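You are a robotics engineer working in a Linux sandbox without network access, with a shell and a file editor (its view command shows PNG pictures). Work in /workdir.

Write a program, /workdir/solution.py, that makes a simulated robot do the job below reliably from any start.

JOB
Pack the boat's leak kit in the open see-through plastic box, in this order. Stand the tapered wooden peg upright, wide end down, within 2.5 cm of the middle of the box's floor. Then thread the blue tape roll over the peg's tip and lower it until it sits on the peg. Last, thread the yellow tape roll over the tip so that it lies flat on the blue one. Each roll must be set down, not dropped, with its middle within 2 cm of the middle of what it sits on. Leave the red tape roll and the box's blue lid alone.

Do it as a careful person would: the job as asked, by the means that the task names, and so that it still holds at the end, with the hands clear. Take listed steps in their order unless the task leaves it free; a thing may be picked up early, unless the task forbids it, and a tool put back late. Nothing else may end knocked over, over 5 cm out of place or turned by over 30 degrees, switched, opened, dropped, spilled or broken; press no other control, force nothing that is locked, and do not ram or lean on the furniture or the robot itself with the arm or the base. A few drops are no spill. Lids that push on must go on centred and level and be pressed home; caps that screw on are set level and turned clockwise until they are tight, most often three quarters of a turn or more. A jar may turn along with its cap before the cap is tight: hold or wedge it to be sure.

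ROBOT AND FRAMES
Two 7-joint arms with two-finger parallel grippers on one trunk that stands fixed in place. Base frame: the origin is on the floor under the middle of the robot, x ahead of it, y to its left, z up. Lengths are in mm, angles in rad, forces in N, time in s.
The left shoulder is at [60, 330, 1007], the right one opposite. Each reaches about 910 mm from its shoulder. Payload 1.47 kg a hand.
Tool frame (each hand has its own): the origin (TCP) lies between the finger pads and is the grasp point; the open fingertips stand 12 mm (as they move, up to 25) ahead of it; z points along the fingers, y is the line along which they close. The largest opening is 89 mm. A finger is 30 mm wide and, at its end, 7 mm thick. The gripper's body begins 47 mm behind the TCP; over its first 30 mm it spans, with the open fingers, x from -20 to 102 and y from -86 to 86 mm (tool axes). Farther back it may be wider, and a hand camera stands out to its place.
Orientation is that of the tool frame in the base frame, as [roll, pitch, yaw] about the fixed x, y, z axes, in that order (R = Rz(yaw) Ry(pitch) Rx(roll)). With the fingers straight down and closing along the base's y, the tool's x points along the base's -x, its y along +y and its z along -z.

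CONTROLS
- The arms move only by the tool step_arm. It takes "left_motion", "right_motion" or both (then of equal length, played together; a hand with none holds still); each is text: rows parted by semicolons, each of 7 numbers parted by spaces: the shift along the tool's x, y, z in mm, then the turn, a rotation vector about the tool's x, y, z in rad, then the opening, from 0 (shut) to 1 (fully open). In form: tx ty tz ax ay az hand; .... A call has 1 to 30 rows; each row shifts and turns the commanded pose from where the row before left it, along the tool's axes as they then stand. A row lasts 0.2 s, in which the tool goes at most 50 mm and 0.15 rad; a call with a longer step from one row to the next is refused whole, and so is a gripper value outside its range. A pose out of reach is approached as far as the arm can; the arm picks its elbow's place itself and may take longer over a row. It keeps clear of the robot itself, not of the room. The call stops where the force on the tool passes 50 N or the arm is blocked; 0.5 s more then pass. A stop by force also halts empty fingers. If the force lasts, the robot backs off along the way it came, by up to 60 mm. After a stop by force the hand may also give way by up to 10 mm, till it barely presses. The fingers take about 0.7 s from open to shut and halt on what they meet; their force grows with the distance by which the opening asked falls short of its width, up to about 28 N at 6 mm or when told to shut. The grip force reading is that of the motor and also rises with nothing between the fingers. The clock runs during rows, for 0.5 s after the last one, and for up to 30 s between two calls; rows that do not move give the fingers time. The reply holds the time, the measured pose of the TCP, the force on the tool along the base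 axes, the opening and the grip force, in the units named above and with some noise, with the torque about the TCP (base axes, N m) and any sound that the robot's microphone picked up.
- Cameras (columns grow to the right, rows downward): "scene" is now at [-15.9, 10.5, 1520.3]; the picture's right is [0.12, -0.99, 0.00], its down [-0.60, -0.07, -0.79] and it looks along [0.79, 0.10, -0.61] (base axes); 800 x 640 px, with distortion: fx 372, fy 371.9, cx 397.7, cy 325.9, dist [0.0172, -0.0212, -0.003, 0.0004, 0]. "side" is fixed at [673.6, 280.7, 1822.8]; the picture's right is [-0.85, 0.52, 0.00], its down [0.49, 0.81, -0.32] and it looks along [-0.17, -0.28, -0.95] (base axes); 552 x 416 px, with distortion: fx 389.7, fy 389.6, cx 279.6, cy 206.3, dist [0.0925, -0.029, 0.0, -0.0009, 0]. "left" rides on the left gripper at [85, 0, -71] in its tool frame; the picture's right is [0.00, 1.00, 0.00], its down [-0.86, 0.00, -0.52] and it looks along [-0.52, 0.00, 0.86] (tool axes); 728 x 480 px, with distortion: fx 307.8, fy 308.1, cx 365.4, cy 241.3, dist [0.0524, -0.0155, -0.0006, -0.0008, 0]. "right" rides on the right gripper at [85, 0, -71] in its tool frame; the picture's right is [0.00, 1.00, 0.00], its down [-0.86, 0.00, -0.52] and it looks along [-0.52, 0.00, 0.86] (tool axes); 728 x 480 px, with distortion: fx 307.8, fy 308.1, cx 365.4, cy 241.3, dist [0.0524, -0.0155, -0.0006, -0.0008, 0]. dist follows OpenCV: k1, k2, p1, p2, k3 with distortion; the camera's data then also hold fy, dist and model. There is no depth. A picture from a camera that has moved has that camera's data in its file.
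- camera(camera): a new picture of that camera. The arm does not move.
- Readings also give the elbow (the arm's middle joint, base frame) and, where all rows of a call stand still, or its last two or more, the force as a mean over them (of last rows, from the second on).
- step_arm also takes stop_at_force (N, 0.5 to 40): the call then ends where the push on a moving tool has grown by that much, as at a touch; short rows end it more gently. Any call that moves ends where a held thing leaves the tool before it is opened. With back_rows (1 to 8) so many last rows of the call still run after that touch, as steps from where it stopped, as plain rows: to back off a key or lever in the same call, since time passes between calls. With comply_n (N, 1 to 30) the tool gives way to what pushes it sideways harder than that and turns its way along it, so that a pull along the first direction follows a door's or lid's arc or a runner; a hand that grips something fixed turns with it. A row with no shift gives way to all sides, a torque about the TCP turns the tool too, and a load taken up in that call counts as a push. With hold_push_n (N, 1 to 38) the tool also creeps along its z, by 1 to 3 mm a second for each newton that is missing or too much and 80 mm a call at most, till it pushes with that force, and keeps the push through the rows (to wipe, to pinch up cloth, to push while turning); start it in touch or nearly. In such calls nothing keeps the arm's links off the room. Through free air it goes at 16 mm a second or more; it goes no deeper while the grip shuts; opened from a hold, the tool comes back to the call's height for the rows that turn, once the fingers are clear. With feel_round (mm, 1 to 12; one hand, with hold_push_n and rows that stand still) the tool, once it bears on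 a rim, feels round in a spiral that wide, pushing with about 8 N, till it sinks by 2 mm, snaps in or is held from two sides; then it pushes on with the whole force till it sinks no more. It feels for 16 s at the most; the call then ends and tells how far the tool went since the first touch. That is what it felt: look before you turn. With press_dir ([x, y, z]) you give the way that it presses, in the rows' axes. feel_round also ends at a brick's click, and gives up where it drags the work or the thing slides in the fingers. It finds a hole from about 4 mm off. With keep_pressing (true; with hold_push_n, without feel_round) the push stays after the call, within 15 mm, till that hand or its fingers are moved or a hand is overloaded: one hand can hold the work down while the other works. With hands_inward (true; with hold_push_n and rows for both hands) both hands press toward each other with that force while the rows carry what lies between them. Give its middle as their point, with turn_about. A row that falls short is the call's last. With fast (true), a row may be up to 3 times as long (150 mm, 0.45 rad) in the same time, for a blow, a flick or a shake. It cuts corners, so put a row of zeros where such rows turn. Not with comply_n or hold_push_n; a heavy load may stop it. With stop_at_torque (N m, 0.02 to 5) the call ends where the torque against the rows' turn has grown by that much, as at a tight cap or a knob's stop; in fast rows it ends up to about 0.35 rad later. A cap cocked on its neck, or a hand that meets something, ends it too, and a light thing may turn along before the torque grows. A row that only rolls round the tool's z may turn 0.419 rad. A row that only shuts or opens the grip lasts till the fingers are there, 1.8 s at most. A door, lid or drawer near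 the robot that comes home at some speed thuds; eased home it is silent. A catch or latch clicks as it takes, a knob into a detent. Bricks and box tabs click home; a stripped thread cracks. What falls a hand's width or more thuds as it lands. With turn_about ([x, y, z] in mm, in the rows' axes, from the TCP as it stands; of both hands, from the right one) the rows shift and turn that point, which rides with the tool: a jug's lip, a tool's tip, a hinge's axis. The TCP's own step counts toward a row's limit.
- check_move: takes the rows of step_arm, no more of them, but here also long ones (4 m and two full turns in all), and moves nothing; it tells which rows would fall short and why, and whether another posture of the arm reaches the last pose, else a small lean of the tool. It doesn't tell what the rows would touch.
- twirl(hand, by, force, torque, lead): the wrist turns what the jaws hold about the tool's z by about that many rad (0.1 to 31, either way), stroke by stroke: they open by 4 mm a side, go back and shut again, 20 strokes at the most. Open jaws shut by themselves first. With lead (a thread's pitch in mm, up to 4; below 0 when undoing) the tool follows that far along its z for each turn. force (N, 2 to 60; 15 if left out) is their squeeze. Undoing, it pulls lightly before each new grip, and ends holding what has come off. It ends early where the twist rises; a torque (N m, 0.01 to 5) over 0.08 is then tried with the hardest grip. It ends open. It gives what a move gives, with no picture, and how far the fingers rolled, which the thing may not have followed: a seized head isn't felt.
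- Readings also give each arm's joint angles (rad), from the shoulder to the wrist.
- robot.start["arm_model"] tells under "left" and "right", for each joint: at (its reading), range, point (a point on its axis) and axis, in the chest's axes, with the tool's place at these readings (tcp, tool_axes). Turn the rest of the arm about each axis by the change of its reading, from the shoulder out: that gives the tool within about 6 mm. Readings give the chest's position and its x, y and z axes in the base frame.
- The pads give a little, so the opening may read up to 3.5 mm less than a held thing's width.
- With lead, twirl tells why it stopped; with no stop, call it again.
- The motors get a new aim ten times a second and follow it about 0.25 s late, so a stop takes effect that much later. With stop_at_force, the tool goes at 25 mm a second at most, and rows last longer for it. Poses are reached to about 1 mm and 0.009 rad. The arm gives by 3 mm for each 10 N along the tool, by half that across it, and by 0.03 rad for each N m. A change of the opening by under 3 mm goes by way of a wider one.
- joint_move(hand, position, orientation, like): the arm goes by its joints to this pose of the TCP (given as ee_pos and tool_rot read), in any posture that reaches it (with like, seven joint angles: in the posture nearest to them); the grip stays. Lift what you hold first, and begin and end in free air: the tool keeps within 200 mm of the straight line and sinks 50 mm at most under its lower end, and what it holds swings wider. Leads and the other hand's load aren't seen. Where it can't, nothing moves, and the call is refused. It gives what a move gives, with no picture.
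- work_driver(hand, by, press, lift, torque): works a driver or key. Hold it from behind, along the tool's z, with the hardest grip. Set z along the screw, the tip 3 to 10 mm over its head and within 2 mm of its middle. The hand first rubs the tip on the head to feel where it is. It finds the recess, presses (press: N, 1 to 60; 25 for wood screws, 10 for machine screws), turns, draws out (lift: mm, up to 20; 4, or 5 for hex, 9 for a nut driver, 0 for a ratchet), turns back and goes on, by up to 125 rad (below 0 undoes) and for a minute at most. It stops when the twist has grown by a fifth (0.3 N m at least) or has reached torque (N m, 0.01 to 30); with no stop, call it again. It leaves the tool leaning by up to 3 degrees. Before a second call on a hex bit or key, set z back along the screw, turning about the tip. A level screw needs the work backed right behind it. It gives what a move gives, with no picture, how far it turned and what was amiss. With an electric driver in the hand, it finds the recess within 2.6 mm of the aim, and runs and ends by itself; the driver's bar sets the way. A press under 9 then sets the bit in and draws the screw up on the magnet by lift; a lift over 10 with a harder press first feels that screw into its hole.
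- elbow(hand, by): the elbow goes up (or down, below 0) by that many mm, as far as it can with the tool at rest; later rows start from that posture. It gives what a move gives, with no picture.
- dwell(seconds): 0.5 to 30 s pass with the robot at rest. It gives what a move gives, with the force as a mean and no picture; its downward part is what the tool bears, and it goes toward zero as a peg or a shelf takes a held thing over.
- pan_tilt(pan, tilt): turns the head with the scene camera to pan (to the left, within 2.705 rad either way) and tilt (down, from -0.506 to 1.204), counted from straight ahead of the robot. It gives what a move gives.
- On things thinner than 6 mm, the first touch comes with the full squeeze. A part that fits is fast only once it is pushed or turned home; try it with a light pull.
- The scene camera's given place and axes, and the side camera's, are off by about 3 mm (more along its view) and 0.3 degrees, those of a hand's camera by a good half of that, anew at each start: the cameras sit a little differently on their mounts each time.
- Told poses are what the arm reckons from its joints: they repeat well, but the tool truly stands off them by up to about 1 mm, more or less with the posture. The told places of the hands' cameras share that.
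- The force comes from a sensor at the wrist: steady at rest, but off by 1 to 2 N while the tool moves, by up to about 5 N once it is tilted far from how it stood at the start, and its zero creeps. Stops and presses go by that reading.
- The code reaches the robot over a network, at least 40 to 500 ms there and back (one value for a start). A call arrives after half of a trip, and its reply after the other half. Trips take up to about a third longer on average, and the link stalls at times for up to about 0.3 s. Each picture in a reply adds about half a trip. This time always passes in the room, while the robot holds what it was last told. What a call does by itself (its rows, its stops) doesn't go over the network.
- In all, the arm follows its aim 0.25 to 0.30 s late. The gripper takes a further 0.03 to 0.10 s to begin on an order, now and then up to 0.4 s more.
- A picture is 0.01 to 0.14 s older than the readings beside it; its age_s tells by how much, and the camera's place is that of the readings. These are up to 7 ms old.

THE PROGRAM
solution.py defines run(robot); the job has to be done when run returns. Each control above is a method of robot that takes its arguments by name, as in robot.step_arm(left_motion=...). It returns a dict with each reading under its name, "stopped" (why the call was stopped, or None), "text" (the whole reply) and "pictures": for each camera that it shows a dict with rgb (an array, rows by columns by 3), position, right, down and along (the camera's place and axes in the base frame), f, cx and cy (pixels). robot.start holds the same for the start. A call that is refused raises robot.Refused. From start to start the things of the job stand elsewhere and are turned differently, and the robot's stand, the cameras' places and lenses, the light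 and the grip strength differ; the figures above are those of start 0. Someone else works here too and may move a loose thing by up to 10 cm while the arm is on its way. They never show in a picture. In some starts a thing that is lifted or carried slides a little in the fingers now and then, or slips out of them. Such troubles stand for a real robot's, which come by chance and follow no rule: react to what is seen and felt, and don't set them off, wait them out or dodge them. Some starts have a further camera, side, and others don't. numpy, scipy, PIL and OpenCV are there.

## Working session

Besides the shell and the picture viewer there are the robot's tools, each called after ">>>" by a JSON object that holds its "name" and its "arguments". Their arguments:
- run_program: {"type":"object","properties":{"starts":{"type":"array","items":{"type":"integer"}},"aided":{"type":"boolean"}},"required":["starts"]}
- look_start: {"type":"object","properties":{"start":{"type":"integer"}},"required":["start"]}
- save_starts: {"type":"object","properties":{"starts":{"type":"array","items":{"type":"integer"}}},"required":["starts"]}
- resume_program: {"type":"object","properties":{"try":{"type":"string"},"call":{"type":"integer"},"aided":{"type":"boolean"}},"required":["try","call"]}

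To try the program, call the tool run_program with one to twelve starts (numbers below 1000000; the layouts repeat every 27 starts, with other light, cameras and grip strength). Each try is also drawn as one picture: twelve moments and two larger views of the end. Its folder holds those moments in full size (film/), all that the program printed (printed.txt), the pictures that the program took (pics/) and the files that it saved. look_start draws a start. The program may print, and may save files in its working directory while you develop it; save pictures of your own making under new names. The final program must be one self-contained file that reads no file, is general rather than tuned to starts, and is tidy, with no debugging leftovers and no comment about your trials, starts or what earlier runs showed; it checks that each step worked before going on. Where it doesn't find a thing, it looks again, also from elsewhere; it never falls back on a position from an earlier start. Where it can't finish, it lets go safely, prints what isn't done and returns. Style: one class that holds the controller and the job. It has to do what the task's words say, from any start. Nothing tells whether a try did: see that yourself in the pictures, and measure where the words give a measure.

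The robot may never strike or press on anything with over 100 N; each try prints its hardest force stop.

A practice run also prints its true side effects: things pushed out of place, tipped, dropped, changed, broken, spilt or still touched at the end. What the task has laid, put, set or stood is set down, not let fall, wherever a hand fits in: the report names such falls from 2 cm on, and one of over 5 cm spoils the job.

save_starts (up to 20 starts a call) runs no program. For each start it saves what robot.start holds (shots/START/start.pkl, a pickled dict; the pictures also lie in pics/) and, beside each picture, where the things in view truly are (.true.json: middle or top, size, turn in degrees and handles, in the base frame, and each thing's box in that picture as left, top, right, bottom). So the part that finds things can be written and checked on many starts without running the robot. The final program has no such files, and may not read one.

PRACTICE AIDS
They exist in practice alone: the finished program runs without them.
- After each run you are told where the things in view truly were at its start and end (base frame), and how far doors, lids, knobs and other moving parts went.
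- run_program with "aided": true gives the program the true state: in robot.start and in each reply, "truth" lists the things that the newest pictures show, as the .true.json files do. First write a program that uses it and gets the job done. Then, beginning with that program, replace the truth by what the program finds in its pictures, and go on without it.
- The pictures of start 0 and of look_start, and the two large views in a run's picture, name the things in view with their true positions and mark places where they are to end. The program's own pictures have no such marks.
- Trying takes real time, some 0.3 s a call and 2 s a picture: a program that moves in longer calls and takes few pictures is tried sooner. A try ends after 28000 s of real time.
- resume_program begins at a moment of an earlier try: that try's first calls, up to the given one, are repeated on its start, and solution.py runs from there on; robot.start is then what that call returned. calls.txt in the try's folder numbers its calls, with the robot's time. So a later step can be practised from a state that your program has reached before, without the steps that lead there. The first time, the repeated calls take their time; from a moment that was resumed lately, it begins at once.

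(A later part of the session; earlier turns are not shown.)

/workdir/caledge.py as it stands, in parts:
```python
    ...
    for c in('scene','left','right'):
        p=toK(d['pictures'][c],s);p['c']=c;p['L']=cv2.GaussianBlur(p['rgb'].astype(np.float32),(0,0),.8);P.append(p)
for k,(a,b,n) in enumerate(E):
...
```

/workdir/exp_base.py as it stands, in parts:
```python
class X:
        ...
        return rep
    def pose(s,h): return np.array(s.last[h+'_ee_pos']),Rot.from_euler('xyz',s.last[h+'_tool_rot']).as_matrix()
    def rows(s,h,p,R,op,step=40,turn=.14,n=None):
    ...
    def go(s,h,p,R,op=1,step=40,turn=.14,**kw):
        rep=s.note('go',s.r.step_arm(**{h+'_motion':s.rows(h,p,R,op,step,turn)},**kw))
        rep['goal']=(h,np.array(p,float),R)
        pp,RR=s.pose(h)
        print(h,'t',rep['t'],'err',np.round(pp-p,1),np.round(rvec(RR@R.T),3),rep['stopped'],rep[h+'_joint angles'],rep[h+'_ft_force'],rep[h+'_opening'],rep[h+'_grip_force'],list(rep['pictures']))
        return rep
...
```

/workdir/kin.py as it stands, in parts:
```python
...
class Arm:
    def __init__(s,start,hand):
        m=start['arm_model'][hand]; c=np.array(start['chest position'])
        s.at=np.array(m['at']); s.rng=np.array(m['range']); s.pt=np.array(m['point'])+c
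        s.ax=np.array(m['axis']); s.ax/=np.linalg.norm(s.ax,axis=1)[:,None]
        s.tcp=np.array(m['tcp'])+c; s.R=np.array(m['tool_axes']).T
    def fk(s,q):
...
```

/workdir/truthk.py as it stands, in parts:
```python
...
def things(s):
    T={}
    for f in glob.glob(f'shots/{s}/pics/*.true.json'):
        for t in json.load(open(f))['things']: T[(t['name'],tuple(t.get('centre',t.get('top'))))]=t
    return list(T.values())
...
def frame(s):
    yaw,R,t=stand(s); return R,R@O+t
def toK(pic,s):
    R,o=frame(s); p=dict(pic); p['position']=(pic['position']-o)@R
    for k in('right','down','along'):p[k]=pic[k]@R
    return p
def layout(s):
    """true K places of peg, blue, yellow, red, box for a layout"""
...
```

View /workdir/viz/a.png

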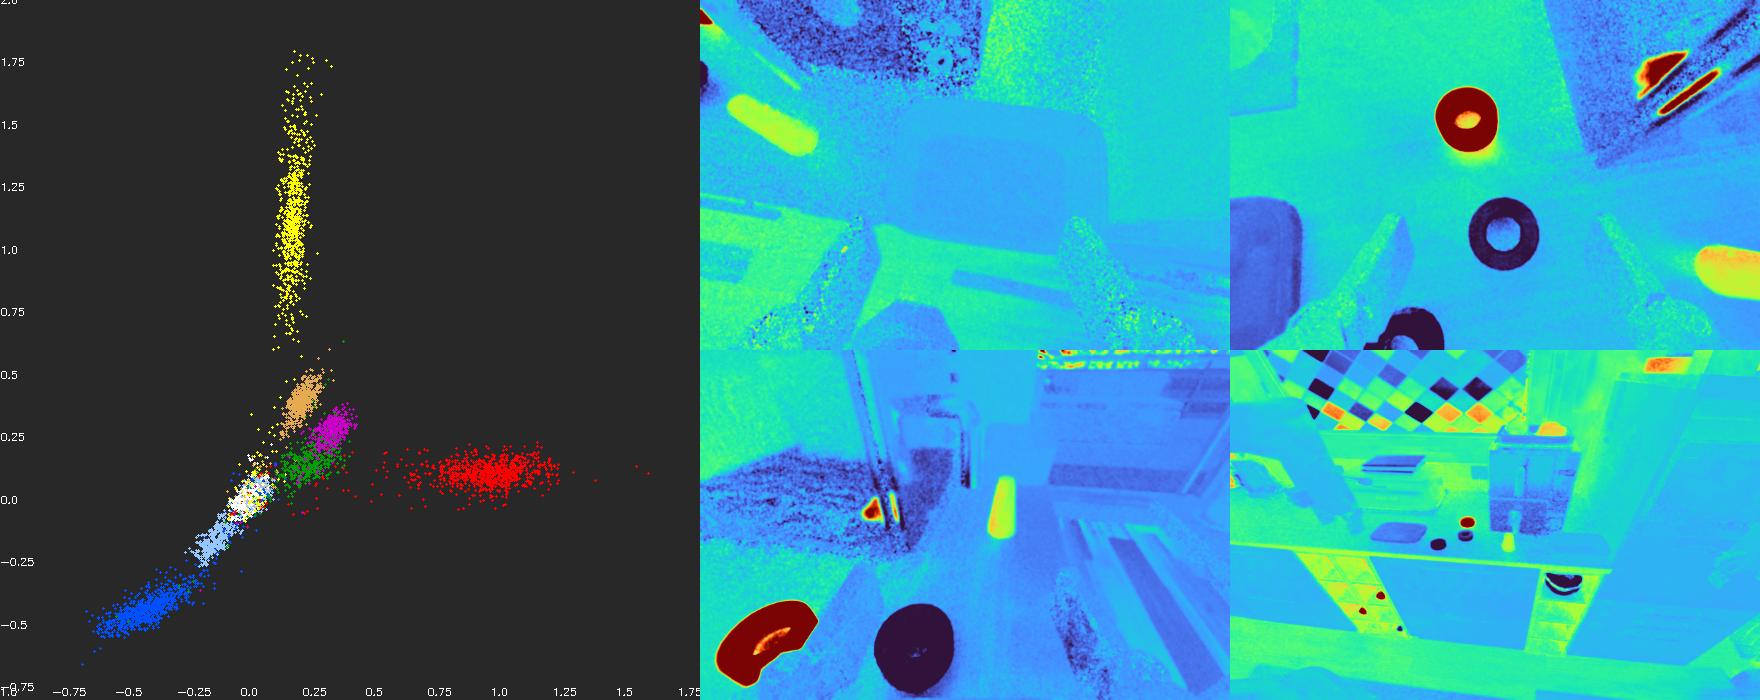

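```bash
cd /workdir; cat > main.py <<'E'
"""Pack the leak kit: stand the peg in the box, then thread the blue and the yellow roll over it.

All geometry is in the counter frame, which is found in the first pictures: its origin is the
counter top's front right corner, x runs toward the wall, y to the left, z up (mm).
A pose is [x, y, z, heading, tilt, roll]: with all angles zero the fingers point down and the hand
camera is on the +x side; tilt swings the fingers forward, which brings that camera above them.
"""
from types import SimpleNamespace as Record

import cv2
import numpy as np
from scipy.ndimage import map_coordinates
from scipy.optimize import minimize
from scipy.spatial.transform import Rotation

HANDS = ("left", "right")
ORDER = ("peg", "blue", "yellow")
STEPS = {"peg": "stand the peg in the middle of the box",
         "blue": "seat the blue roll on the peg",
         "yellow": "lay the yellow roll on the blue one"}
UP = np.array([0.0, 0.0, 1.0])

# The shape of the kitchen unit, as blocks (lower and upper corner).
COUNTER_HEIGHT = 910.0
COUNTER = np.array([(-2, 0, -910), (620, 2600, 0)], np.float32)
FIXTURES = np.array([
    [(-24, 380, -500), (20, 1800, -58)],      # drawer handles
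    [(18, -600, -910), (650, -1, 580)],       # tall cabinet
    [(-24, -440, -500), (20, -165, 138)],     # its handles
    [(175, 149, 0), (530, 429, 470)],         # air fryer
    [(167, 173, 150), (176, 193, 280)],       # its keys
    [(153, 171, 63), (176, 195, 87)],         # its dial
    [(115, 312, 50), (137, 334, 154)],        # its lower handle
    [(115, 312, 131), (176, 334, 154)],
    [(115, 312, 234), (176, 334, 338)],       # its upper handle
    [(290, 700, 0), (600, 2600, 260)],        # bread bin and what stands beside it
    [(280, 685, 0), (600, 1130, 7)],          # its mat
    [(590, 0, 0), (900, 2600, 1200)],         # back wall
    [(-2000, -900, -910), (650, -620, 1200)],  # side wall
], np.float32)
# Its edges between light and dark: two ends and the direction of the light side.
EDGES = np.array([
    [(19, 228, -780), (19, 228, -110), (0, 1, 0)],
    [(33, 873, -760), (33, 873, -110), (0, -1, 0)],
    [(20, -3.5, -780), (20, -3.5, -110), (0, -1, 0)],
    [(21, -4, 30), (21, -4, 140), (0, -1, 0)],
    [(17, -595, -780), (17, -595, -250), (0, 1, 0)],
    [(17, 1195, -780), (17, 1195, -110), (0, 1, 0)],
    [(14.5, 260, -828), (14.5, 790, -828), (0, 0, 1)],
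    [(14.5, -570, -828), (14.5, -30, -828), (0, 0, 1)],
    [(-1.7, 250, -31), (-1.7, 520, -31), (0, 0, -1)],
    [(-1.7, 550, -31), (-1.7, 820, -31), (0, 0, -1)],
    [(178, 427, 250), (178, 427, 370), (0, 1, 0)],
])

# Round things: half height, radii at the foot and the top, hole, where along the axis the pads
# take them, the width there, and the opening with which the fingers pass them.
PEG = Record(half=37.5, foot=19.3, top=9.3, hole=0.0, grip=16.0, width=30.0, opening=52.0)
ROLL = Record(half=9.0, foot=27.0, top=27.0, hole=15.5, grip=0.0, width=53.0, opening=70.0)
ROUND = {"peg": PEG, "blue": ROLL, "yellow": ROLL, "red": ROLL}
# Oblong things: half height, half length and half width at the foot and at the top.
OBLONG = {"box": Record(half=34.5, foot=(87.0, 59.0), top=(94.5, 65.0)),
          "lid": Record(half=5.0, foot=(98.0, 67.0), top=(98.0, 67.0))}
BOX_FLOOR = 4.0
SEAT = 2 * PEG.half * (PEG.foot - ROLL.hole) / (PEG.foot - PEG.top)
TAPER = np.arctan2(PEG.foot - PEG.top, 2 * PEG.half)

TILTS = np.radians(np.arange(-45.0, 81.0, 5.0))   # of the hand against the held thing's axis
BEST_TILT = np.radians(45.0)                      # the camera then looks down that axis
HOVER = 70.0                                      # back along the fingers before a grasp
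LIFT = 20.0
LEAST_GAP = 3.0
WANTED_GAP = 25.0
TOUCH = 3.5                                       # N
NO_WAY = 1000.0                                   # cost of what can't be done


# ---------------------------------------------------------------- geometry

def unit(v):
    return v / np.linalg.norm(v, axis=-1, keepdims=True)


def wrap(angle):
    return (angle + np.pi) % (2 * np.pi) - np.pi


def level(angle):
    return np.array([np.cos(angle), np.sin(angle), 0.0])


def grid(*axes):
    return np.stack(np.meshgrid(*axes, indexing="ij"), -1).reshape(-1, len(axes)).astype(float)


def turn(angles):
    """Tool axes for [heading, tilt, roll]."""
    angles = np.asarray(angles, float)
    euler = angles.reshape(-1, 3)[:, ::-1] * (1, -1, 1) + (np.pi, 0, 0)
    return Rotation.from_euler("xyz", euler).as_matrix().reshape(angles.shape[:-1] + (3, 3))


def lean(axis):
    """The shortest turn that takes the vertical to this axis."""
    hinge = np.array([-axis[1], axis[0], 0.0])
    size = np.linalg.norm(hinge)
    return Rotation.from_rotvec(hinge * np.arctan2(size, axis[2]) / max(size, 1e-9)).as_matrix()


def shifted(pose, by):
    by = np.asarray(by, float)
    return pose + np.concatenate([by, np.zeros_like(by)], -1)


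def thing_at(name, centre, axis=UP):
    """The axis is that of a round thing, or the long direction of an oblong one."""
    return Record(name=name, centre=np.array(centre, float), axis=np.array(axis, float))


def fingertip(opening):
    """How far the fingertips stand ahead of the TCP; they ride on links 55 mm long."""
    return np.sqrt(55.0 ** 2 - (opening / 2 - 9) ** 2) - 30.0


def hand_balls(opening):
    """Balls [x, y, z, radius] in the tool frame: those of the fingers, and of the rest of the hand."""
    half, tip = opening / 2, fingertip(opening)
    fingers = [(x, side * (half + 4 + back / 8), tip - back, 5)
               for side in (-1, 1) for x in (-11, 0, 11) for back in (4, 12, 21, 30)]
    swing = np.arcsin((half - 9) / 55) + 0.35
    knuckle = (35 + 48 * np.sin(swing), 48 * np.cos(swing) - 91)
    rest = [(92, 0, -82, 21), (70, 0, -101, 9), (52, 0, -111, 10), (0, -45, -165, 14),
            (-43, 0, -92, 20), (-43, 0, -113, 20), (0, 0, -70, 26)]
    rest += [(0, 0, z, 43) for z in (-160, -190, -220, -252)]
    for side in (-1, 1):
        rest += [(x, side * (half + out), tip - back, 11) for x in (-8, 8) for out, back in ((11, 44), (25, 60))]
        rest += [(0, side * knuckle[0], knuckle[1], 11), (0, side * (knuckle[0] - 15), knuckle[1] - 13, 12),
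                 (0, side * 28, -70, 28), (0, side * 20, -100, 35), (0, side * 13, -130, 39)]
    return np.array(fingers), np.array(rest)


def thing_balls(thing):
    shape = ROUND[thing.name]
    angles = np.arange(10) * np.pi / 5
    if shape.hole:
        balls = [(*level(a) * (shape.foot - 8), shape.half + 1) for a in angles]
    else:
        balls = [(*level(a) * (shape.foot - 6) + UP * (6 - shape.half), 7) for a in angles]
        balls += [(0, 0, h, 15 - h * TAPER) for h in (-18, 0, 16, 29)]
    balls = np.array(balls)
    return np.c_[thing.centre + balls[:, :3] @ lean(thing.axis).T, balls[:, 3]]


def outside(*gaps):
    """Signed distance to a solid, from the signed distances to its bounds along right-angled axes."""
    return np.sqrt(sum(np.maximum(g, 0) ** 2 for g in gaps)) + np.minimum(np.maximum.reduce(gaps), 0)


def block_distance(points, block):
    middle, half = block.mean(0), (block[1] - block[0]) / 2
    return outside(*(abs(points[..., k] - middle[k]) - half[k] for k in range(3)))


def plan_distance(points, thing):
    """Signed distance to an oblong thing's outline, seen from above."""
    length, width = OBLONG[thing.name].top
    x, y = points[..., 0] - thing.centre[0], points[..., 1] - thing.centre[1]
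    along, across = x * thing.axis[0] + y * thing.axis[1], y * thing.axis[0] - x * thing.axis[1]
    return outside(abs(along) - length + 32, abs(across) - width + 32) - 32


def thing_distance(points, thing):
    if thing.name in OBLONG:
        flat = plan_distance(points, thing)
        flat = abs(flat + 3) - 3 if thing.name == "box" else flat
        return outside(flat, points[..., 2] - 2 * OBLONG[thing.name].half)
    shape = ROUND[thing.name]
    offset = points - thing.centre
    height = offset @ thing.axis
    radius = np.sqrt(np.maximum(np.einsum("...k,...k", offset, offset) - height ** 2, 0))
    return outside(radius - np.interp(height, (-shape.half, shape.half), (shape.foot, shape.top)),
                   abs(height) - shape.half)


def tightness(gap):
    return (np.maximum(WANTED_GAP - gap, 0) / 10) ** 2


# ---------------------------------------------------------------- the arms

def forward(arm, joints):
    """TCP, tool axes, joint points and joint axes for rows of joint angles."""
    axes, shift = np.tile(np.eye(3), (len(joints), 1, 1)), np.zeros((len(joints), 3))
    points, hinges = [], []
    for point, hinge, skew, angle in zip(arm.points, arm.hinges, arm.skews, (joints - arm.at).T):
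        points.append(axes @ point + shift)
        hinges.append(axes @ hinge)
        angle = angle[:, None, None]
        axes = axes @ (np.eye(3) + np.sin(angle) * skew + (1 - np.cos(angle)) * (skew @ skew))
        shift = points[-1] - axes @ point
    return axes @ arm.tcp + shift, axes @ arm.axes, np.stack(points, 1), np.stack(hinges, 1)


def follow(arm, joints, paths):
    """Play paths of poses with the least joint motion, as the arm does.

    Gives balls round the links, and a cost for awkward or unreachable postures, for each pose.
    """
    def miss(place, aim):
        spin = aim @ axes.transpose(0, 2, 1)
        spin = (spin - spin.transpose(0, 2, 1))[:, (2, 0, 1), (1, 2, 0)] / 2
        return np.c_[place - tcp, 300 * spin]

    joints = np.tile(joints, (len(paths), 1))
    tcp, axes, points, hinges = forward(arm, joints)
    chains, costs = [], []
    for places, aims in zip(paths[..., :3].swapaxes(0, 1), turn(paths[..., 3:]).swapaxes(0, 1)):
        rates = np.concatenate([np.cross(hinges, tcp[:, None] - points), 300 * hinges], -1)
        damped = rates.transpose(0, 2, 1) @ rates + 30 * np.eye(6)
        step = (rates @ np.linalg.solve(damped, miss(places, aims)[..., None]))[..., 0]
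        step /= np.maximum(1, abs(step).max(1, keepdims=True) / 0.4)
        joints = np.clip(joints + step, *arm.limits.T)
        tcp, axes, points, hinges = forward(arm, joints)
        short = np.linalg.norm(miss(places, aims), axis=1)
        slack = np.minimum(joints - arm.limits[:, 0], arm.limits[:, 1] - joints)
        sunk = np.maximum(points[:, 0, 2] + 60 - points[:, 3, 2], 0)
        costs.append(np.where(short > 6, NO_WAY + short, 0) + (sunk / 120) ** 2
                     + ((np.maximum(0.3 - slack, 0) / 0.15) ** 2).sum(1))
        chains.append(np.stack([points[:, 0], points[:, 3], points[:, 4] - 300 * arm.sense * hinges[:, 4],
                                points[:, 4], tcp - 215 * axes[..., 2]], 1))
    shoulder, elbow, forearm, wrist, neck = np.stack(chains, 1).transpose(2, 0, 1, 3)
    balls = [((shoulder + elbow) / 2, 100), (elbow, 100), ((wrist + neck) / 2, 50)]
    balls += [(wrist + (forearm - wrist) * k, 56 + 12 * k) for k in (0, 0.15, 0.3, 0.5, 0.7, 0.9)]
    return np.stack([np.insert(at, 3, radius, -1) for at, radius in balls], -2), np.stack(costs, 1)


def carried(balls, poses):
    """Balls of the tool frame, at each of the poses."""
    at = poses[..., None, :3] + balls[:, :3] @ turn(poses[..., 3:]).swapaxes(-1, -2)
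    return np.concatenate([at, np.broadcast_to(balls[:, 3:], at.shape[:-1] + (1,))], -1)


def spread(corners, count):
    """That many poses along each leg of paths given by their corners."""
    share = np.arange(1, count + 1)[:, None] / count
    legs = corners[:, :-1, None] + np.diff(corners, axis=1)[:, :, None] * share
    return legs.reshape(len(corners), -1, 6)


# ---------------------------------------------------------------- pictures

def project(view, points):
    local = (points - view.position) @ view.axes
    depth = np.maximum(local[..., 2], 1.0)
    x, y = local[..., 0] / depth, local[..., 1] / depth
    k1, k2, p1, p2, k3 = view.dist
    r2 = np.minimum(x * x + y * y, 2.5)
    gain, cross = 1 + r2 * (k1 + r2 * (k2 + r2 * k3)), np.clip(2 * (p1 * y + p2 * x), -0.1, 0.1)
    return np.stack([x * (gain + cross) + p2 * r2, y * (gain + cross) + p1 * r2], -1) * view.focal + view.middle


def sight_lines(view, pixels):
    flat = (np.asarray(pixels, float).reshape(-1, 1, 2) - view.middle) / view.focal
    flat = cv2.undistortPoints(flat, np.eye(3), view.dist)[:, 0]
    return np.insert(flat, 2, 1, 1) @ view.axes.T


def on_plane(view, pixels, height):
    rays = sight_lines(view, pixels)
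    return view.position + rays * (height - view.position[2]) / np.minimum(rays[:, 2:], -1e-3)


def sample(image, pixels):
    return map_coordinates(image, (pixels[..., 1], pixels[..., 0]), order=1, mode="nearest")


def colour_votes(rgb):
    """For each thing, how much each pixel has its colour, from -1 to 1."""
    logs = np.log(cv2.GaussianBlur(rgb.astype(np.float32), (0, 0), 0.9) + 8)
    red, green, blue = np.moveaxis(logs, -1, 0)
    warm, gold = red - green, green - blue
    votes = {
        "blue": [(blue - red - 0.5) / 0.1, (blue - 3.5) / 0.2],
        "yellow": [(gold - 2 * warm - 0.33) / 0.1, (gold - 0.6) / 0.1, (green - 3.9) / 0.2],
        "red": [(warm - gold - 0.45) / 0.1, (red - 3.6) / 0.2],
        "peg": [(gold - 0.5 * warm - 0.19) / 0.04, (0.33 - gold + 2 * warm) / 0.1, (warm - 0.07) / 0.04,
                (green - 3.7) / 0.2],
        "lid": [(blue - red - 0.15) / 0.05, (0.6 - blue + red) / 0.1, (blue - 3.9) / 0.2],
        "box": [(0.19 - abs(red - blue)) / 0.05, (0.14 - abs(warm)) / 0.04, (blue - 4.45) / 0.15],
    }
    return {name: np.clip(np.minimum.reduce(tests), -1, 1) for name, tests in votes.items()}


def rims(thing):
    """Points round a thing's foot and top, then round both ends of its hole if it has one."""
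    angles = np.arange(40) * np.pi / 20
    circle = np.c_[np.cos(angles), np.sin(angles)]
    if thing.name in OBLONG:
        shape = OBLONG[thing.name]
        circle = np.sign(circle) * abs(circle) ** 0.35
        axes = np.array([thing.axis, (-thing.axis[1], thing.axis[0], 0), UP])
        sizes = (shape.foot, shape.top)
    else:
        shape = ROUND[thing.name]
        axes = lean(thing.axis).T
        sizes = (shape.foot, shape.top) + ((shape.hole, shape.hole) if shape.hole else ())
    return np.array([thing.centre + (circle * size) @ axes[:2] + axes[2] * shape.half * end
                     for size, end in zip(sizes, (-1, 1, -1, 1))])


def enclosed(sums, polygon):
    """The sum of the votes in a polygon, from their running sums along the rows, and its area."""
    polygon = polygon.reshape(-1, 2)
    sides = np.roll(polygon, -1, 0) - polygon
    along = polygon[:, None] + sides[:, None] * ((np.arange(8) + 0.5) / 8)[:, None]
    area = cv2.contourArea(polygon, True)
    return np.array([sample(sums, along - (0.5, 0)).mean(1) @ sides[:, 1], area]) * np.sign(area)


def overlap(view, thing):
    """The votes within a thing's silhouette, and the silhouette's area."""
    rings = np.clip(project(view, rims(thing)), -3000, 3000).astype(np.float32)
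    sums = view.sums[thing.name]
    total = enclosed(sums, cv2.convexHull(rings[:2].reshape(-1, 2)))
    if len(rings) > 2:
        area, hole = cv2.intersectConvexConvex(rings[2], rings[3])
        if area > 1:
            total -= enclosed(sums, hole)
    return total


def fit(view, guess, rise=False, spin=False, tip=False, trust=0.0):
    """Slide a thing till its silhouette covers its colour; it may also rise, spin or tip.

    trust holds it toward the guess. The result's match is 1 for a whole, exact silhouette.
    """
    free = np.array([True, True, rise, tip, tip, spin])
    steps = np.array([5, 5, 5, 0.15, 0.15, 0.15])
    area = max(overlap(view, guess)[1], 1.0)

    def moved(x):
        change = np.zeros(6)
        change[free] = x * steps[free]
        return thing_at(guess.name, guess.centre + change[:3], Rotation.from_rotvec(change[3:]).apply(guess.axis))

    def cost(x):
        return trust * np.sqrt(x * x + 0.01).sum() - overlap(view, moved(x))[0] / area

    best = np.zeros(free.sum())
    for size in (1.5, 0.5):
        simplex = best + np.r_[[np.zeros(len(best))], size * np.eye(len(best))]
        best = minimize(cost, best, method="Nelder-Mead",
                        options={"initial_simplex": simplex, "xatol": 0.03, "fatol": 1e-3, "maxfev": 300}).x
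    found = moved(best)
    votes, found.area = overlap(view, found)
    found.match = votes / max(found.area, 1.0)
    return found


class Packer:
    """Finds the kitchen and the kit, plans clear ways for the arms and packs the box.

    A step that goes wrong raises RuntimeError; the job then looks again and takes it anew.
    """

    def __init__(self, robot):
        self.robot = robot
        self.state = robot.start
        self.random = np.random.default_rng(0)
        self.origin, self.axes = np.zeros(3), np.eye(3)
        self.arms = {}
        self.parks = {}
        self.opening = {hand: 89.0 for hand in HANDS}
        self.load = {hand: None for hand in HANDS}
        self.things = {}
        self.packed = []

    # ------------------------------------------------------------ readings

    def joints(self, hand):
        return np.array(self.state[hand + "_joint angles"])

    def as_pose(self, hand, place, axes):
        """The heading is wound as the wrist winds it: within half a turn of the arm's direction."""
        reach = place - self.arms[hand].points[0]
        ahead = np.arctan2(reach[..., 1], reach[..., 0])
        angles = (ahead + wrap(np.arctan2(axes[..., 1, 0], axes[..., 0, 0]) - ahead),
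                  np.arcsin(np.clip(axes[..., 2, 0], -1, 1)), np.arctan2(-axes[..., 2, 1], -axes[..., 2, 2]))
        return np.concatenate([place, np.stack(angles, -1)], -1)

    def pose(self, hand):
        axes = Rotation.from_euler("xyz", self.state[hand + "_tool_rot"]).as_matrix()
        return self.as_pose(hand, (self.state[hand + "_ee_pos"] - self.origin) @ self.axes, self.axes.T @ axes)

    def held(self, hand):
        """Where the thing in this hand is now."""
        pose, load = self.pose(hand), self.load[hand]
        axes = turn(pose[3:])
        return thing_at(load.name, pose[:3] + axes @ load.centre, axes @ load.axis)

    def hold(self, hand, thing):
        pose = self.pose(hand)
        axes = turn(pose[3:])
        self.load[hand] = thing_at(thing.name, (thing.centre - pose[:3]) @ axes, thing.axis @ axes)

    def own_balls(self, hand):
        pose = self.pose(hand)
        links = follow(self.arms[hand], self.joints(hand), pose[None, None])[0][0, 0]
        return np.r_[carried(np.concatenate(hand_balls(self.state[hand + "_opening"])), pose), links]

    def read_arms(self):
        chest = np.array(self.robot.start["chest position"])
        axes = np.array(self.robot.start["chest axes"]) @ self.axes
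        shift = (chest - self.origin) @ self.axes
        for hand in HANDS:
            model = {key: np.array(value) for key, value in self.robot.start["arm_model"][hand].items()}
            points, hinges = model["point"] @ axes + shift, unit(model["axis"] @ axes)
            limits = model["range"] + (0.08, -0.08)
            limits[3] = 0.55, 2.95    # the elbow neither straight nor folded on the shoulder
            limits[5, 0] = -1.2       # the hand clear of the forearm
            self.arms[hand] = Record(
                at=model["at"], limits=limits, points=points, hinges=hinges,
                skews=np.cross(np.eye(3), hinges[:, None]), sense=np.sign(hinges[4] @ (points[4] - points[3])),
                tcp=model["tcp"] @ axes + shift, axes=(model["tool_axes"] @ axes).T)

    # ------------------------------------------------------------ seeing

    def as_view(self, picture):
        axes = np.array([picture["right"], picture["down"], picture["along"]]) @ self.axes
        return Record(rgb=picture["rgb"], position=(picture["position"] - self.origin) @ self.axes, axes=axes.T,
                      focal=np.array([picture["f"], picture.get("fy", picture["f"])]),
                      middle=np.array([picture["cx"], picture["cy"]]),
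                      dist=np.array(picture.get("dist", np.zeros(5)), float))

    def match_kitchen(self, pictures):
        """Fit the unit's edges to the pictures; take on its frame if they are there."""
        points = np.concatenate([np.linspace(a, b, 8) for a, b, _ in EDGES]) + UP * COUNTER_HEIGHT
        light = np.repeat(EDGES[:, 2], 8, 0)
        views = [self.as_view(picture) for picture in pictures]

        def contrast(stands, reach):
            axes = Rotation.from_euler("z", stands[:, 2:]).as_matrix()
            at, toward = (points - np.insert(stands[:, None, :2], 2, 0, -1)) @ axes, light @ axes
            total = 0
            for view in views:
                image = cv2.GaussianBlur(view.rgb[..., 2].astype(np.float32), (0, 0), reach / 1.5)
                pixels = project(view, at)
                across = reach * unit(project(view, at + toward) - pixels + 1e-9)
                bright, dark = sample(image, pixels + across), sample(image, pixels - across)
                shown = ((pixels > 0) & (pixels < image.shape[::-1])).all(-1)
                total += (shown * np.clip((bright - dark) / np.percentile(image, 90), -0.2, 0.6)).mean(1)
            return total / len(views)

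        stands = grid(np.arange(-850, -300, 30), np.arange(-200, 1200, 35), np.radians(np.arange(-72, 73, 4)))
        stands = stands[np.argsort(-contrast(stands, 12))[:8]]
        around = grid(*[(-1, 0, 1)] * 3) * (1, 1, 0.002)
        for step, reach in ((12, 8), (8, 6), (4, 4), (2, 3), (1, 3), (0.5, 3)):
            for _ in range(4):
                stands = np.unique((stands[:, None] + around * step).reshape(-1, 3).round(4), axis=0)
                scores = contrast(stands, reach)
                stands = stands[np.argsort(-scores)[:8]]
        if scores.max() < 0.12:
            return False
        self.axes = Rotation.from_euler("z", -stands[0, 2]).as_matrix()
        self.origin = UP * COUNTER_HEIGHT - self.axes[:, :2] @ stands[0, :2]
        return True

    def find_kitchen(self):
        if self.match_kitchen([self.robot.start["pictures"][camera] for camera in ("scene",) + HANDS]):
            return
        for pan in (0.0, 0.7, -0.7):
            self.state = self.robot.pan_tilt(pan=pan, tilt=0.85)
            if self.match_kitchen([self.robot.camera(camera=camera)["pictures"][camera]
                                   for camera in ("scene",) + HANDS]):
                return
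        raise RuntimeError("the counter is not in sight")

    def look(self, camera):
        return self.read_picture(camera, self.robot.camera(camera=camera)["pictures"][camera])

    def read_picture(self, camera, picture):
        """A view with each thing's votes; pixels where it could be hidden or mistaken abstain."""
        view = self.as_view(picture)
        view.close = camera in HANDS
        rows, columns = view.rgb.shape[:2]
        hidden = np.zeros((rows, columns), np.uint8)
        for ball in np.concatenate([self.own_balls(hand) for hand in HANDS]):
            offset = ball[:3] - view.position
            if offset @ view.axes[:, 2] > ball[3] + 25:
                ring = ball[:3] + [level(a) * ball[3] * 1.15 for a in np.arange(12) * np.pi / 6] @ lean(unit(offset)).T
                cv2.fillConvexPoly(hidden, project(view, ring).round().astype(np.int32), 1)
        ground = on_plane(view, grid(np.arange(0.5, rows, 2), np.arange(0.5, columns, 2))[:, ::-1], 0.0)
        beyond = (ground[:, :2].min(1) < 2).reshape(rows // 2, columns // 2).astype(np.uint8)
        beyond, hidden = cv2.resize(beyond, (columns, rows)) > 0, hidden > 0
        colours = colour_votes(view.rgb)
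        view.votes, view.sums = {}, {}
        for name, votes in colours.items():
            covers = [other for other in (*ROUND, *(() if view.close else ("box",))) if other != name]
            covered = np.maximum.reduce([colours[other] for other in covers]) > 0
            votes = np.where(covered, np.maximum(votes, -0.15), votes)
            votes = np.where(hidden, 0 if name == "box" else np.maximum(votes, 0), votes)
            if name in ("box", "peg"):
                votes = np.where(beyond, np.minimum(votes, 0), votes)
            votes[[0, -1]] = 0
            view.votes[name], view.sums[name] = votes, np.cumsum(votes, 1, dtype=float)
        return view

    def floor_at(self, point):
        box = self.things.get("box")
        return BOX_FLOOR if box and plan_distance(point, box) < 0 else 0.0

    def resting(self, name, place, heading=None):
        """A thing at rest at this place: on its foot, or, if round and given a heading, on its side."""
        place = np.array([place[0], place[1], 0.0])
        if name in OBLONG:
            return thing_at(name, place + UP * OBLONG[name].half, level(heading))
        shape = ROUND[name]
        place[2] = self.floor_at(place)
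        if heading is None:
            return thing_at(name, place + UP * shape.half)
        slope = 0.0 if shape.hole else TAPER
        return thing_at(name, place + UP * np.cos(slope) * (shape.foot + shape.top) / 2,
                        level(heading) * np.cos(slope) - UP * np.sin(slope))

    def in_plain_sight(self, view, thing):
        """Whether it is over the counter with no furniture before it, which rules out reflections."""
        line = np.linspace(view.position, thing.centre + UP * 9, 60)
        return (thing.centre[:2].min() > 0
                and all(block_distance(line, block).min() > -14 for block in FIXTURES))

    def detect(self, view, name):
        """The best fit of a thing to the patches of its colour, or None."""
        _, _, stats, middles = cv2.connectedComponentsWithStats((view.votes[name] > 0.3).astype(np.uint8))
        best = None
        for patch in 1 + np.argsort(-stats[1:, cv2.CC_STAT_AREA])[:25]:
            def attempt(heading, **freedom):
                guess = self.resting(name, (0, 0), heading)
                guess = self.resting(name, on_plane(view, middles[patch], guess.centre[2])[0], heading)
                if not (self.in_plain_sight(view, guess) and 0.15 < size / max(overlap(view, guess)[1], 40) < 3):
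                    return []
                found = fit(view, guess, spin=heading is not None, **freedom)
                found.match *= min(1.0, found.area / size)
                return [found] if self.in_plain_sight(view, found) else []

            size = stats[patch, cv2.CC_STAT_AREA]
            if name in OBLONG:
                fits = [found for k in range(3) for found in attempt(np.pi / 2 + k * np.pi / 3)]
            else:
                fits = attempt(None)
                if not fits or fits[0].match < 0.8:
                    odd = [found for k in range(3 if ROUND[name].hole else 6) for found in attempt(k * np.pi / 3)]
                    for found in odd:
                        found.match -= 0.08
                    fits += odd
            for found in fits:
                if found.match > (best.match if best else 0.2):
                    best = found
        return best

    def notice(self, view, names=(*OBLONG, *ROUND)):
        """Bring the places of the loose things up to date; gives the names of those that were seen."""
        busy = self.packed + [load.name for load in self.load.values() if load]
        seen = []
        for name in names:
            found = None if name in busy else self.detect(view, name)
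            if found is None:
                continue
            known = self.things.get(name)
            agrees = known and np.linalg.norm(found.centre - known.centre) < 18
            if known is None or (found.match > 0.55 and (view.close or not agrees)):
                self.things[name] = found
            elif not agrees:
                continue
            seen.append(name)
        return seen

    def survey(self, wanted):
        """Look over the counter with the head, and from elsewhere for what that doesn't show."""
        def missing():
            return [name for name in wanted if name not in self.things]

        for hand in HANDS:
            self.park(hand)
        toward = self.origin + self.axes @ (120, 380, 0) - self.robot.start["pictures"]["scene"]["position"]
        self.state = self.robot.pan_tilt(pan=float(np.arctan2(toward[1], toward[0])),
                                         tilt=float(np.arctan2(-toward[2], np.hypot(*toward[:2]))))
        self.notice(self.look("scene"))
        if missing() and "side" in self.robot.start["pictures"]:
            self.notice(self.look("side"))
        for x, y, heading in ((40, 130, -0.3), (20, 330, 0.0), (120, 580, -0.4), (60, 850, 0.0)):
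            for hand in HANDS if y > 400 else HANDS[::-1]:
                if not missing():
                    return
                try:
                    self.travel(hand, np.array([x, y, 150, heading, BEST_TILT, 0.0]))
                except RuntimeError:
                    continue
                self.notice(self.look(hand))
                self.park(hand)
                break
        if missing():
            raise LookupError("not found: " + ", ".join(missing()))

    def see_load(self, hand, view):
        """Measure how the held thing sits in the fingers now."""
        name = self.load[hand].name
        found = fit(view, self.held(hand), rise=True, tip=True, trust=0.03 if name == "peg" else 0.002)
        if found.match > 0.4:
            self.hold(hand, found)
        elif name != "peg":
            raise RuntimeError(f"the {name} roll can't be made out in the fingers")

    def see_stack(self, view):
        """Measure where the packed things stand, by the topmost; tells whether that was seen."""
        top = self.things[self.packed[-1]]
        places = [top.centre, np.append(self.things["box"].centre[:2], top.centre[2])]
        found = max((fit(view, thing_at(top.name, place)) for place in places), key=lambda thing: thing.match)
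        if found.match < 0.45:
            return False
        for name in self.packed:
            self.things[name].centre[:2] = found.centre[:2]
        return True

    # ------------------------------------------------------------ planning

    def gaps(self, hand, poses, links, opening, skip=(), load=None):
        """The least distance from hand, load and arm to anything else, at each pose."""
        fingers, rest = hand_balls(opening)
        tool = np.concatenate([fingers, rest] + ([thing_balls(load)] if load else []))
        balls = np.concatenate([carried(tool, poses), links], -2).astype(np.float32)
        points, radii = balls[..., :3], balls[..., 3]
        gap = block_distance(points, COUNTER) - radii
        gap[..., :len(fingers)] *= 10     # fingertips may work close above the counter
        for block in FIXTURES:
            gap = np.minimum(gap, block_distance(points, block) - radii)
        for name, thing in self.things.items():
            if name not in skip:
                gap = np.minimum(gap, thing_distance(points, thing) - radii)
        other = self.own_balls(HANDS[hand == "left"])
        mast = np.array([(-60, 0, height) - self.origin for height in range(800, 1600, 100)]) @ self.axes
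        other = np.r_[other[other[:, 3] > 20], other[:24:6] + (0, 0, 0, 25), np.insert(mast, 3, 70, 1)]
        bulky = balls[..., (radii.reshape(-1, radii.shape[-1])[0] > 20) | (np.arange(radii.shape[-1]) % 12 == 0), :]
        apart = np.linalg.norm(bulky[..., None, :3] - other[:, :3].astype(np.float32), axis=-1)
        return np.minimum(gap.min(-1), (apart - other[:, 3] - bulky[..., 3:]).min((-1, -2)) - 20)

    def route_costs(self, hand, corners, count=16):
        poses = spread(corners, count)
        links, strain = follow(self.arms[hand], self.joints(hand), poses)
        load = self.load[hand]
        gap = self.gaps(hand, poses, links, max(self.state[hand + "_opening"], self.opening[hand]), load=load)
        stride = np.linalg.norm(np.diff(poses, axis=1, prepend=corners[:, :1]) * (1, 1, 1, 120, 120, 120), axis=-1)
        rate = 1 + 3 * tightness(gap) + strain
        if load:    # a load stays over the counter and no higher than it has to be
            rate += np.clip(55 - poses[..., 0], 0, 80) / 10 + poses[..., 2] / 100
        least = np.minimum(LEAST_GAP, np.cumsum(stride, 1) / 2 - 6)
        worst = np.maximum(least - gap, 0).max(1)
        return (rate * stride).sum(1) / 300 + np.where(worst > 0, NO_WAY + 20 * worst, 0) + strain.max(1)

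    def route(self, hand, goal):
        """Corners of a clear way to the goal, by a random search that starts from detours up and back."""
        start = self.pose(hand)
        straight = np.linspace(start, goal, 5)
        if self.route_costs(hand, straight[None])[0] < 1.5:
            return [goal]
        routes = [straight]
        for lane, height in grid((400, 55, -40, -150), (0, 70, 140, 220)):
            for early in (0.0, 0.25):
                corners = start + np.array([0, early, 0.5, 1 - early, 1])[:, None] * (goal - start)
                corners[1:4, 0] = np.minimum(corners[1:4, 0], lane)
                corners[1:4, 2] = np.maximum(corners[1:4, 2], height)
                routes.append(corners)
        routes = np.array(routes)
        costs = self.route_costs(hand, routes)
        for round_, scatter in enumerate((40, 25, 12, 90, 60, 40, 25, 12)):
            if round_ == 3 and costs.min() < NO_WAY:
                break
            tried = np.repeat(routes[np.argsort(costs)[:3]], 12, 0)
            tried[:, 1:4] += (self.random.normal(size=(36, 3, 6)) * (self.random.random((36, 3, 6)) < 0.5)
                              * scatter * np.array([1, 1, 1, 0.008, 0.004 * (self.load[hand] is None), 0]))
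            routes, costs = np.r_[routes, tried], np.r_[costs, self.route_costs(hand, tried)]
        routes = routes[np.argsort(costs)[:6]]
        costs = self.route_costs(hand, routes, 50)
        if costs.min() >= NO_WAY:
            raise RuntimeError(f"the {hand} arm has no clear way")
        return routes[costs.argmin(), 1:]

    def holds(self, hand, thing, rise, hover, load=None):
        """For each of TILTS, the cost and pose of the best hold on a thing at that place.

        The hand has to be free to go up by rise and back by hover. With a load, only its tilt counts.
        """
        shape = ROUND[thing.name]
        tilts = np.array([np.arctan2(load.axis[0], -load.axis[2])]) if load else TILTS
        in_hand = turn(np.outer(tilts, (0, 1, 0)))
        if load:
            in_hand = lean(in_hand[0] @ load.axis).T @ in_hand
        spins = np.arctan2(thing.axis[1], thing.axis[0]) + np.radians(np.arange(0, 360, 10))
        spins = Rotation.from_euler("z", spins[:, None]).as_matrix()
        senses = (1, -1) if shape.hole and thing.axis[2] < 0.5 else (1,)
        axes = np.concatenate([lean(sense * thing.axis) @ spins for sense in senses]) @ in_hand[:, None]
        if load:
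            places = thing.centre - axes @ load.centre
        else:
            tip = fingertip(shape.width)
            places = thing.centre + thing.axis * shape.grip - axes[..., 2] * (tip - 14)
            lowest = places[..., 2] + axes[..., 2, 2] * tip - abs(axes[..., 2, :2]) @ (15, shape.opening / 2 + 7)
            places[..., 2] += np.maximum(self.floor_at(thing.centre) + 2.5 - lowest, 0)
        poses = self.as_pose(hand, places, axes)
        usable = (axes[..., 2, 2] < -0.15) & (abs(axes[..., 2, 1]) < 0.3)
        costs = np.full(usable.shape, 2 * NO_WAY)
        if usable.any():
            ends = poses[usable]
            above, behind = shifted(ends, UP * rise), shifted(ends, -hover * axes[usable][..., 2])
            there = spread(np.stack([np.broadcast_to(self.pose(hand), ends.shape), behind, behind], 1), 12)[:, :14]
            near = spread(np.stack([behind, behind, ends, above], 1), 3)[:, 2:]
            links, strain = follow(self.arms[hand], self.joints(hand), np.concatenate([there, near], 1))
            skip = [thing.name] + (self.packed if hover == 0 else [])
            gap = self.gaps(hand, near, links[:, 14:], shape.opening, skip).min(1)
            askew = abs(ends[:, 3] - np.arctan2(*(thing.centre - self.arms[hand].points[0])[1::-1]))
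            costs[usable] = (tightness(gap) + NO_WAY * (gap < LEAST_GAP) + strain[:, 14:].max(1)
                             + 0.3 * askew ** 2 + 30 * ends[:, 5] ** 2)
        costs += np.minimum(((tilts[:, None] - BEST_TILT) / 0.45) ** 2, 3)
        return costs.min(1), poses[np.arange(len(tilts)), costs.argmin(1)]

    def goal(self, name):
        """Where a thing belongs, and how far above that it clears the box's rim and the peg's tip."""
        if name == "peg":
            goal = self.resting(name, self.things["box"].centre)
        elif name == "blue":
            goal = thing_at(name, self.things["peg"].centre + UP * (SEAT + ROLL.half - PEG.half))
        else:
            goal = thing_at(name, self.things["blue"].centre + UP * 2 * ROLL.half)
        return goal, BOX_FLOOR + 2 * PEG.half + 16 + ROUND[name].half - goal.centre[2]

    def stopovers(self, name, headings):
        """Free places on the counter where a thing can be put down for a better hold."""
        others = [thing for thing in self.things.values() if thing.name != name]
        spots = grid((60, 85), np.arange(260, 660, 20), (10,))
        spots = np.r_[spots, grid((150, 200), (520, 560, 600), (10,))]
        room = np.minimum.reduce([thing_distance(spots, thing) for thing in others]
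                                 + [plan_distance(spots, self.things["box"])]
                                 + [block_distance(spots + UP * 45, block) for block in FIXTURES])
        chosen = []
        for k in np.argsort(-room):
            if room[k] > 42 and all(np.linalg.norm(spots[k] - spot) > 65 for spot in chosen):
                chosen.append(spots[k])
        return [self.resting(name, spot, heading) for spot in chosen[:5] for heading in headings]

    def plan(self, name):
        """The hand, its grasp and the stopover (None to go straight to the box) for a thing's next move."""
        def options(thing, rise=LIFT, hover=HOVER):
            costs, poses = zip(*(self.holds(hand, thing, rise, hover) for hand in HANDS))
            return np.array(costs), np.array(poses)

        def via(stopover, onward):
            costs = options(stopover)[0]
            return stopover, costs + min((costs + later).min() for _, later in onward) + 4

        thing = self.things[name]
        costs, grasps = options(thing)
        ways = [(None, options(*self.goal(name), 0)[0])]
        if (costs + ways[0][1]).min() > 5:
            ways += [via(stopover, ways) for stopover in self.stopovers(name, [None])]
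        if thing.axis[2] < 0.5 and min((costs + later).min() for _, later in ways) >= NO_WAY:
            ways += [via(stopover, ways) for stopover in self.stopovers(name, (np.pi / 2, np.pi, -np.pi / 2))]
        stopover, later = min(ways, key=lambda way: (costs + way[1]).min())
        side, tilt = np.unravel_index((costs + later).argmin(), costs.shape)
        if (costs + later).min() >= NO_WAY:
            raise RuntimeError(f"no hand has room to take the {name} to the box")
        return Record(hand=HANDS[side], grasp=grasps[side, tilt], later=later[side], stopover=stopover)

    # ------------------------------------------------------------ moving

    def play(self, hand, poses, **options):
        """Send the poses as rows; gives why the robot stopped, or None."""
        for first in range(0, len(poses), 30):
            chain = np.r_[[self.pose(hand)], poses[first:first + 30]]
            axes = turn(chain[:, 3:])
            shifts = np.einsum("nij,ni->nj", axes[:-1], np.diff(chain[:, :3], axis=0))
            turns = Rotation.from_matrix(axes[:-1].transpose(0, 2, 1) @ axes[1:]).as_rotvec()
            rows = np.c_[shifts, turns, np.full(len(shifts), self.opening[hand] / 89)]
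            text = "; ".join(" ".join(f"{value:.4f}" for value in row) for row in rows)
            try:
                self.state = self.robot.step_arm(**{hand + "_motion": text}, **options)
            except self.robot.Refused as refusal:
                raise RuntimeError(f"a move was refused: {refusal}") from refusal
            self.check_load(hand)
            if self.state["stopped"]:
                return self.state["stopped"]
        return None

    def check_load(self, hand):
        load = self.load[hand]
        if load and self.state["stopped"]:
            self.state = dict(self.robot.dwell(seconds=0.5), stopped=self.state["stopped"])
        if load and self.state[hand + "_opening"] < 1.4 * ROUND[load.name].top:
            self.load[hand] = None
            raise RuntimeError(f"the {load.name} slipped out of the fingers")

    def move(self, hand, corners, pace=30.0):
        """Go through the corners in free air, slowing at each."""
        poses, here = [], self.pose(hand)
        for corner in corners:
            leg = corner - here
            rows = max(np.linalg.norm(leg[:3]) / pace, abs(leg[3:]).sum() / 0.11)
            shares = np.ones(int(np.ceil(rows)) + 1)
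            shares[[0, -1]] = 0.5
            poses += list(here + leg * (np.cumsum(shares) / shares.sum())[:, None])
            here = corner
        stopped = self.play(hand, poses)
        if stopped or np.linalg.norm(self.pose(hand)[:3] - here[:3]) > 8:
            raise RuntimeError(f"the {hand} arm did not get there ({stopped})")

    def travel(self, hand, goal):
        self.move(hand, self.route(hand, goal), 28.0 if self.load[hand] else 40.0)

    def feel(self, hand, goal, pace, force=TOUCH):
        """Go straight toward a pose; tells whether a touch ended the move."""
        here = self.pose(hand)
        rows = max(np.linalg.norm(goal[:3] - here[:3]) / pace, abs(goal[3:] - here[3:]).sum() / 0.05, 1)
        return bool(self.play(hand, np.linspace(here, goal, int(np.ceil(rows)) + 1)[1:], stop_at_force=force))

    def set_fingers(self, hand, opening):
        self.opening[hand] = opening
        self.play(hand, [self.pose(hand)] * 3)

    def choose_parks(self):
        """Resting poses, camera forward, clear of the room and of the head's view of the counter."""
        head = (self.robot.start["pictures"]["scene"]["position"] - self.origin) @ self.axes
        lines = np.linspace(head, grid((0, 250), np.arange(0, 701, 100), (0,)), 25).reshape(-1, 3)
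        for hand, outward in zip(HANDS, (1, -1)):
            arm = self.arms[hand]
            headings = outward * np.radians(np.arange(-20, 111, 10))
            poses = np.array([[*arm.points[0] + 320 * level(h) + 130 * UP, h, 0, 0] for h in headings])
            paths = spread(np.stack([np.broadcast_to(self.pose(hand), poses.shape), poses], 1), 40)
            links, strain = follow(arm, self.joints(hand), paths)
            balls = np.concatenate([carried(hand_balls(89)[1], poses), links[:, -1]], 1)
            view = (np.linalg.norm(balls[:, :, None, :3] - lines, axis=-1) - balls[..., 3:]).min((1, 2))
            room = self.gaps(hand, poses, links[:, -1], 89)
            costs = 5 * tightness(room - 35) + np.maximum(15 - view, 0) / 10 + strain[:, -1] + outward * headings
            self.parks[hand] = poses[costs.argmin()]

    def park(self, hand):
        if abs(self.pose(hand) - self.parks[hand]) @ (1, 1, 1, 100, 100, 100) > 20:
            self.travel(hand, self.parks[hand])

    # ------------------------------------------------------------ the job

    def reach_for(self, name):
        """Bring a hand to hover before a thing, following it if it has moved; gives the plan."""
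        plan = self.plan(name)
        for _ in range(6):
            hand, before = plan.hand, self.things[name]
            self.park(HANDS[hand == "left"])
            self.opening[hand] = ROUND[name].opening
            self.travel(hand, shifted(plan.grasp, -HOVER * turn(plan.grasp[3:])[:, 2]))
            if name not in self.notice(self.look(hand)):
                del self.things[name]
                raise RuntimeError(f"the {name} is no longer where it was")
            thing = self.things[name]
            costs, grasps = self.holds(hand, thing, LIFT, HOVER)
            costs += plan.later + abs(grasps[:, 3:] - plan.grasp[3:]).sum(1)
            if costs.min() >= NO_WAY or np.linalg.norm(thing.centre - before.centre) > 25:
                plan = self.plan(name)
                continue
            plan.grasp = grasps[costs.argmin()]
            hover = shifted(plan.grasp, -HOVER * turn(plan.grasp[3:])[:, 2])
            if abs(hover - self.pose(hand)) @ (1, 1, 1, 100, 100, 100) < 15:
                return plan
        raise RuntimeError(f"the {name} does not stay put")

    def pick(self, hand, name, grasp):
        shape, back = ROUND[name], -turn(grasp[3:])[:, 2]
        if self.feel(hand, shifted(grasp, 50 * back), 5.0, 6.0) or self.feel(hand, grasp, 4.0, 6.0):
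            self.move(hand, [shifted(grasp, HOVER * back)], 15.0)
            raise RuntimeError(f"the fingers met something on the way to the {name}")
        thing = fit(self.look(hand), self.things[name], trust=0.005)
        if thing.match < 0.4 or np.linalg.norm(thing.centre - self.things[name].centre) > 6:
            self.move(hand, [shifted(grasp, HOVER * back)], 15.0)
            raise RuntimeError(f"the {name} is not between the fingers")
        self.set_fingers(hand, 0.0)
        if abs(self.state[hand + "_opening"] - shape.width) > 9:
            self.set_fingers(hand, shape.opening)
            self.move(hand, [shifted(grasp, HOVER * back)], 15.0)
            raise RuntimeError(f"the fingers missed the {name}")
        self.hold(hand, thing)
        del self.things[name]
        self.move(hand, [shifted(grasp, UP * LIFT)], 10.0)

    def placing(self, hand, place, rise):
        costs, poses = self.holds(hand, place, rise, 0, self.load[hand])
        if costs[0] >= NO_WAY:
            raise RuntimeError(f"the hand has no room to set the {place.name} down")
        return poses[0]

    def aimed(self, hand, place, pose):
        """The pose nearest to this one that has the load, as it sits now, at that place."""
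        load, axes = self.load[hand], turn(pose[3:])
        axes = Rotation.align_vectors(place.axis, axes @ load.axis)[0].as_matrix() @ axes
        return self.as_pose(hand, place.centre - axes @ load.centre, axes)

    def lower(self, hand, pose):
        """Lower the load till it bears; gives how far above the pose that was."""
        if not self.feel(hand, shifted(pose, UP * 7), 2.5):
            if not self.feel(hand, shifted(pose, -UP * 12), 0.8):
                raise RuntimeError(f"nothing took the {self.load[hand].name} over")
        return self.pose(hand)[2] - pose[2]

    def let_go(self, hand, rise):
        thing = self.things[self.load[hand].name] = self.held(hand)
        self.load[hand] = None
        self.set_fingers(hand, ROUND[thing.name].opening)
        self.move(hand, [shifted(self.pose(hand), UP * rise)], 12.0)

    def put_aside(self, hand, place):
        self.see_load(hand, self.look(hand))
        pose = self.placing(hand, place, LIFT)
        self.travel(hand, shifted(pose, UP * (LIFT + 8)))
        self.see_load(hand, self.look(hand))
        pose = self.aimed(hand, place, pose)
        self.move(hand, [shifted(pose, UP * LIFT)], 10.0)
        self.lower(hand, pose)
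        self.let_go(hand, 4.0)
        self.move(hand, [shifted(pose, -HOVER * turn(pose[3:])[:, 2])], 15.0)

    def line_up(self, hand, name):
        """Bring the load over its place in the box; gives the pose that sets it down and the way to it."""
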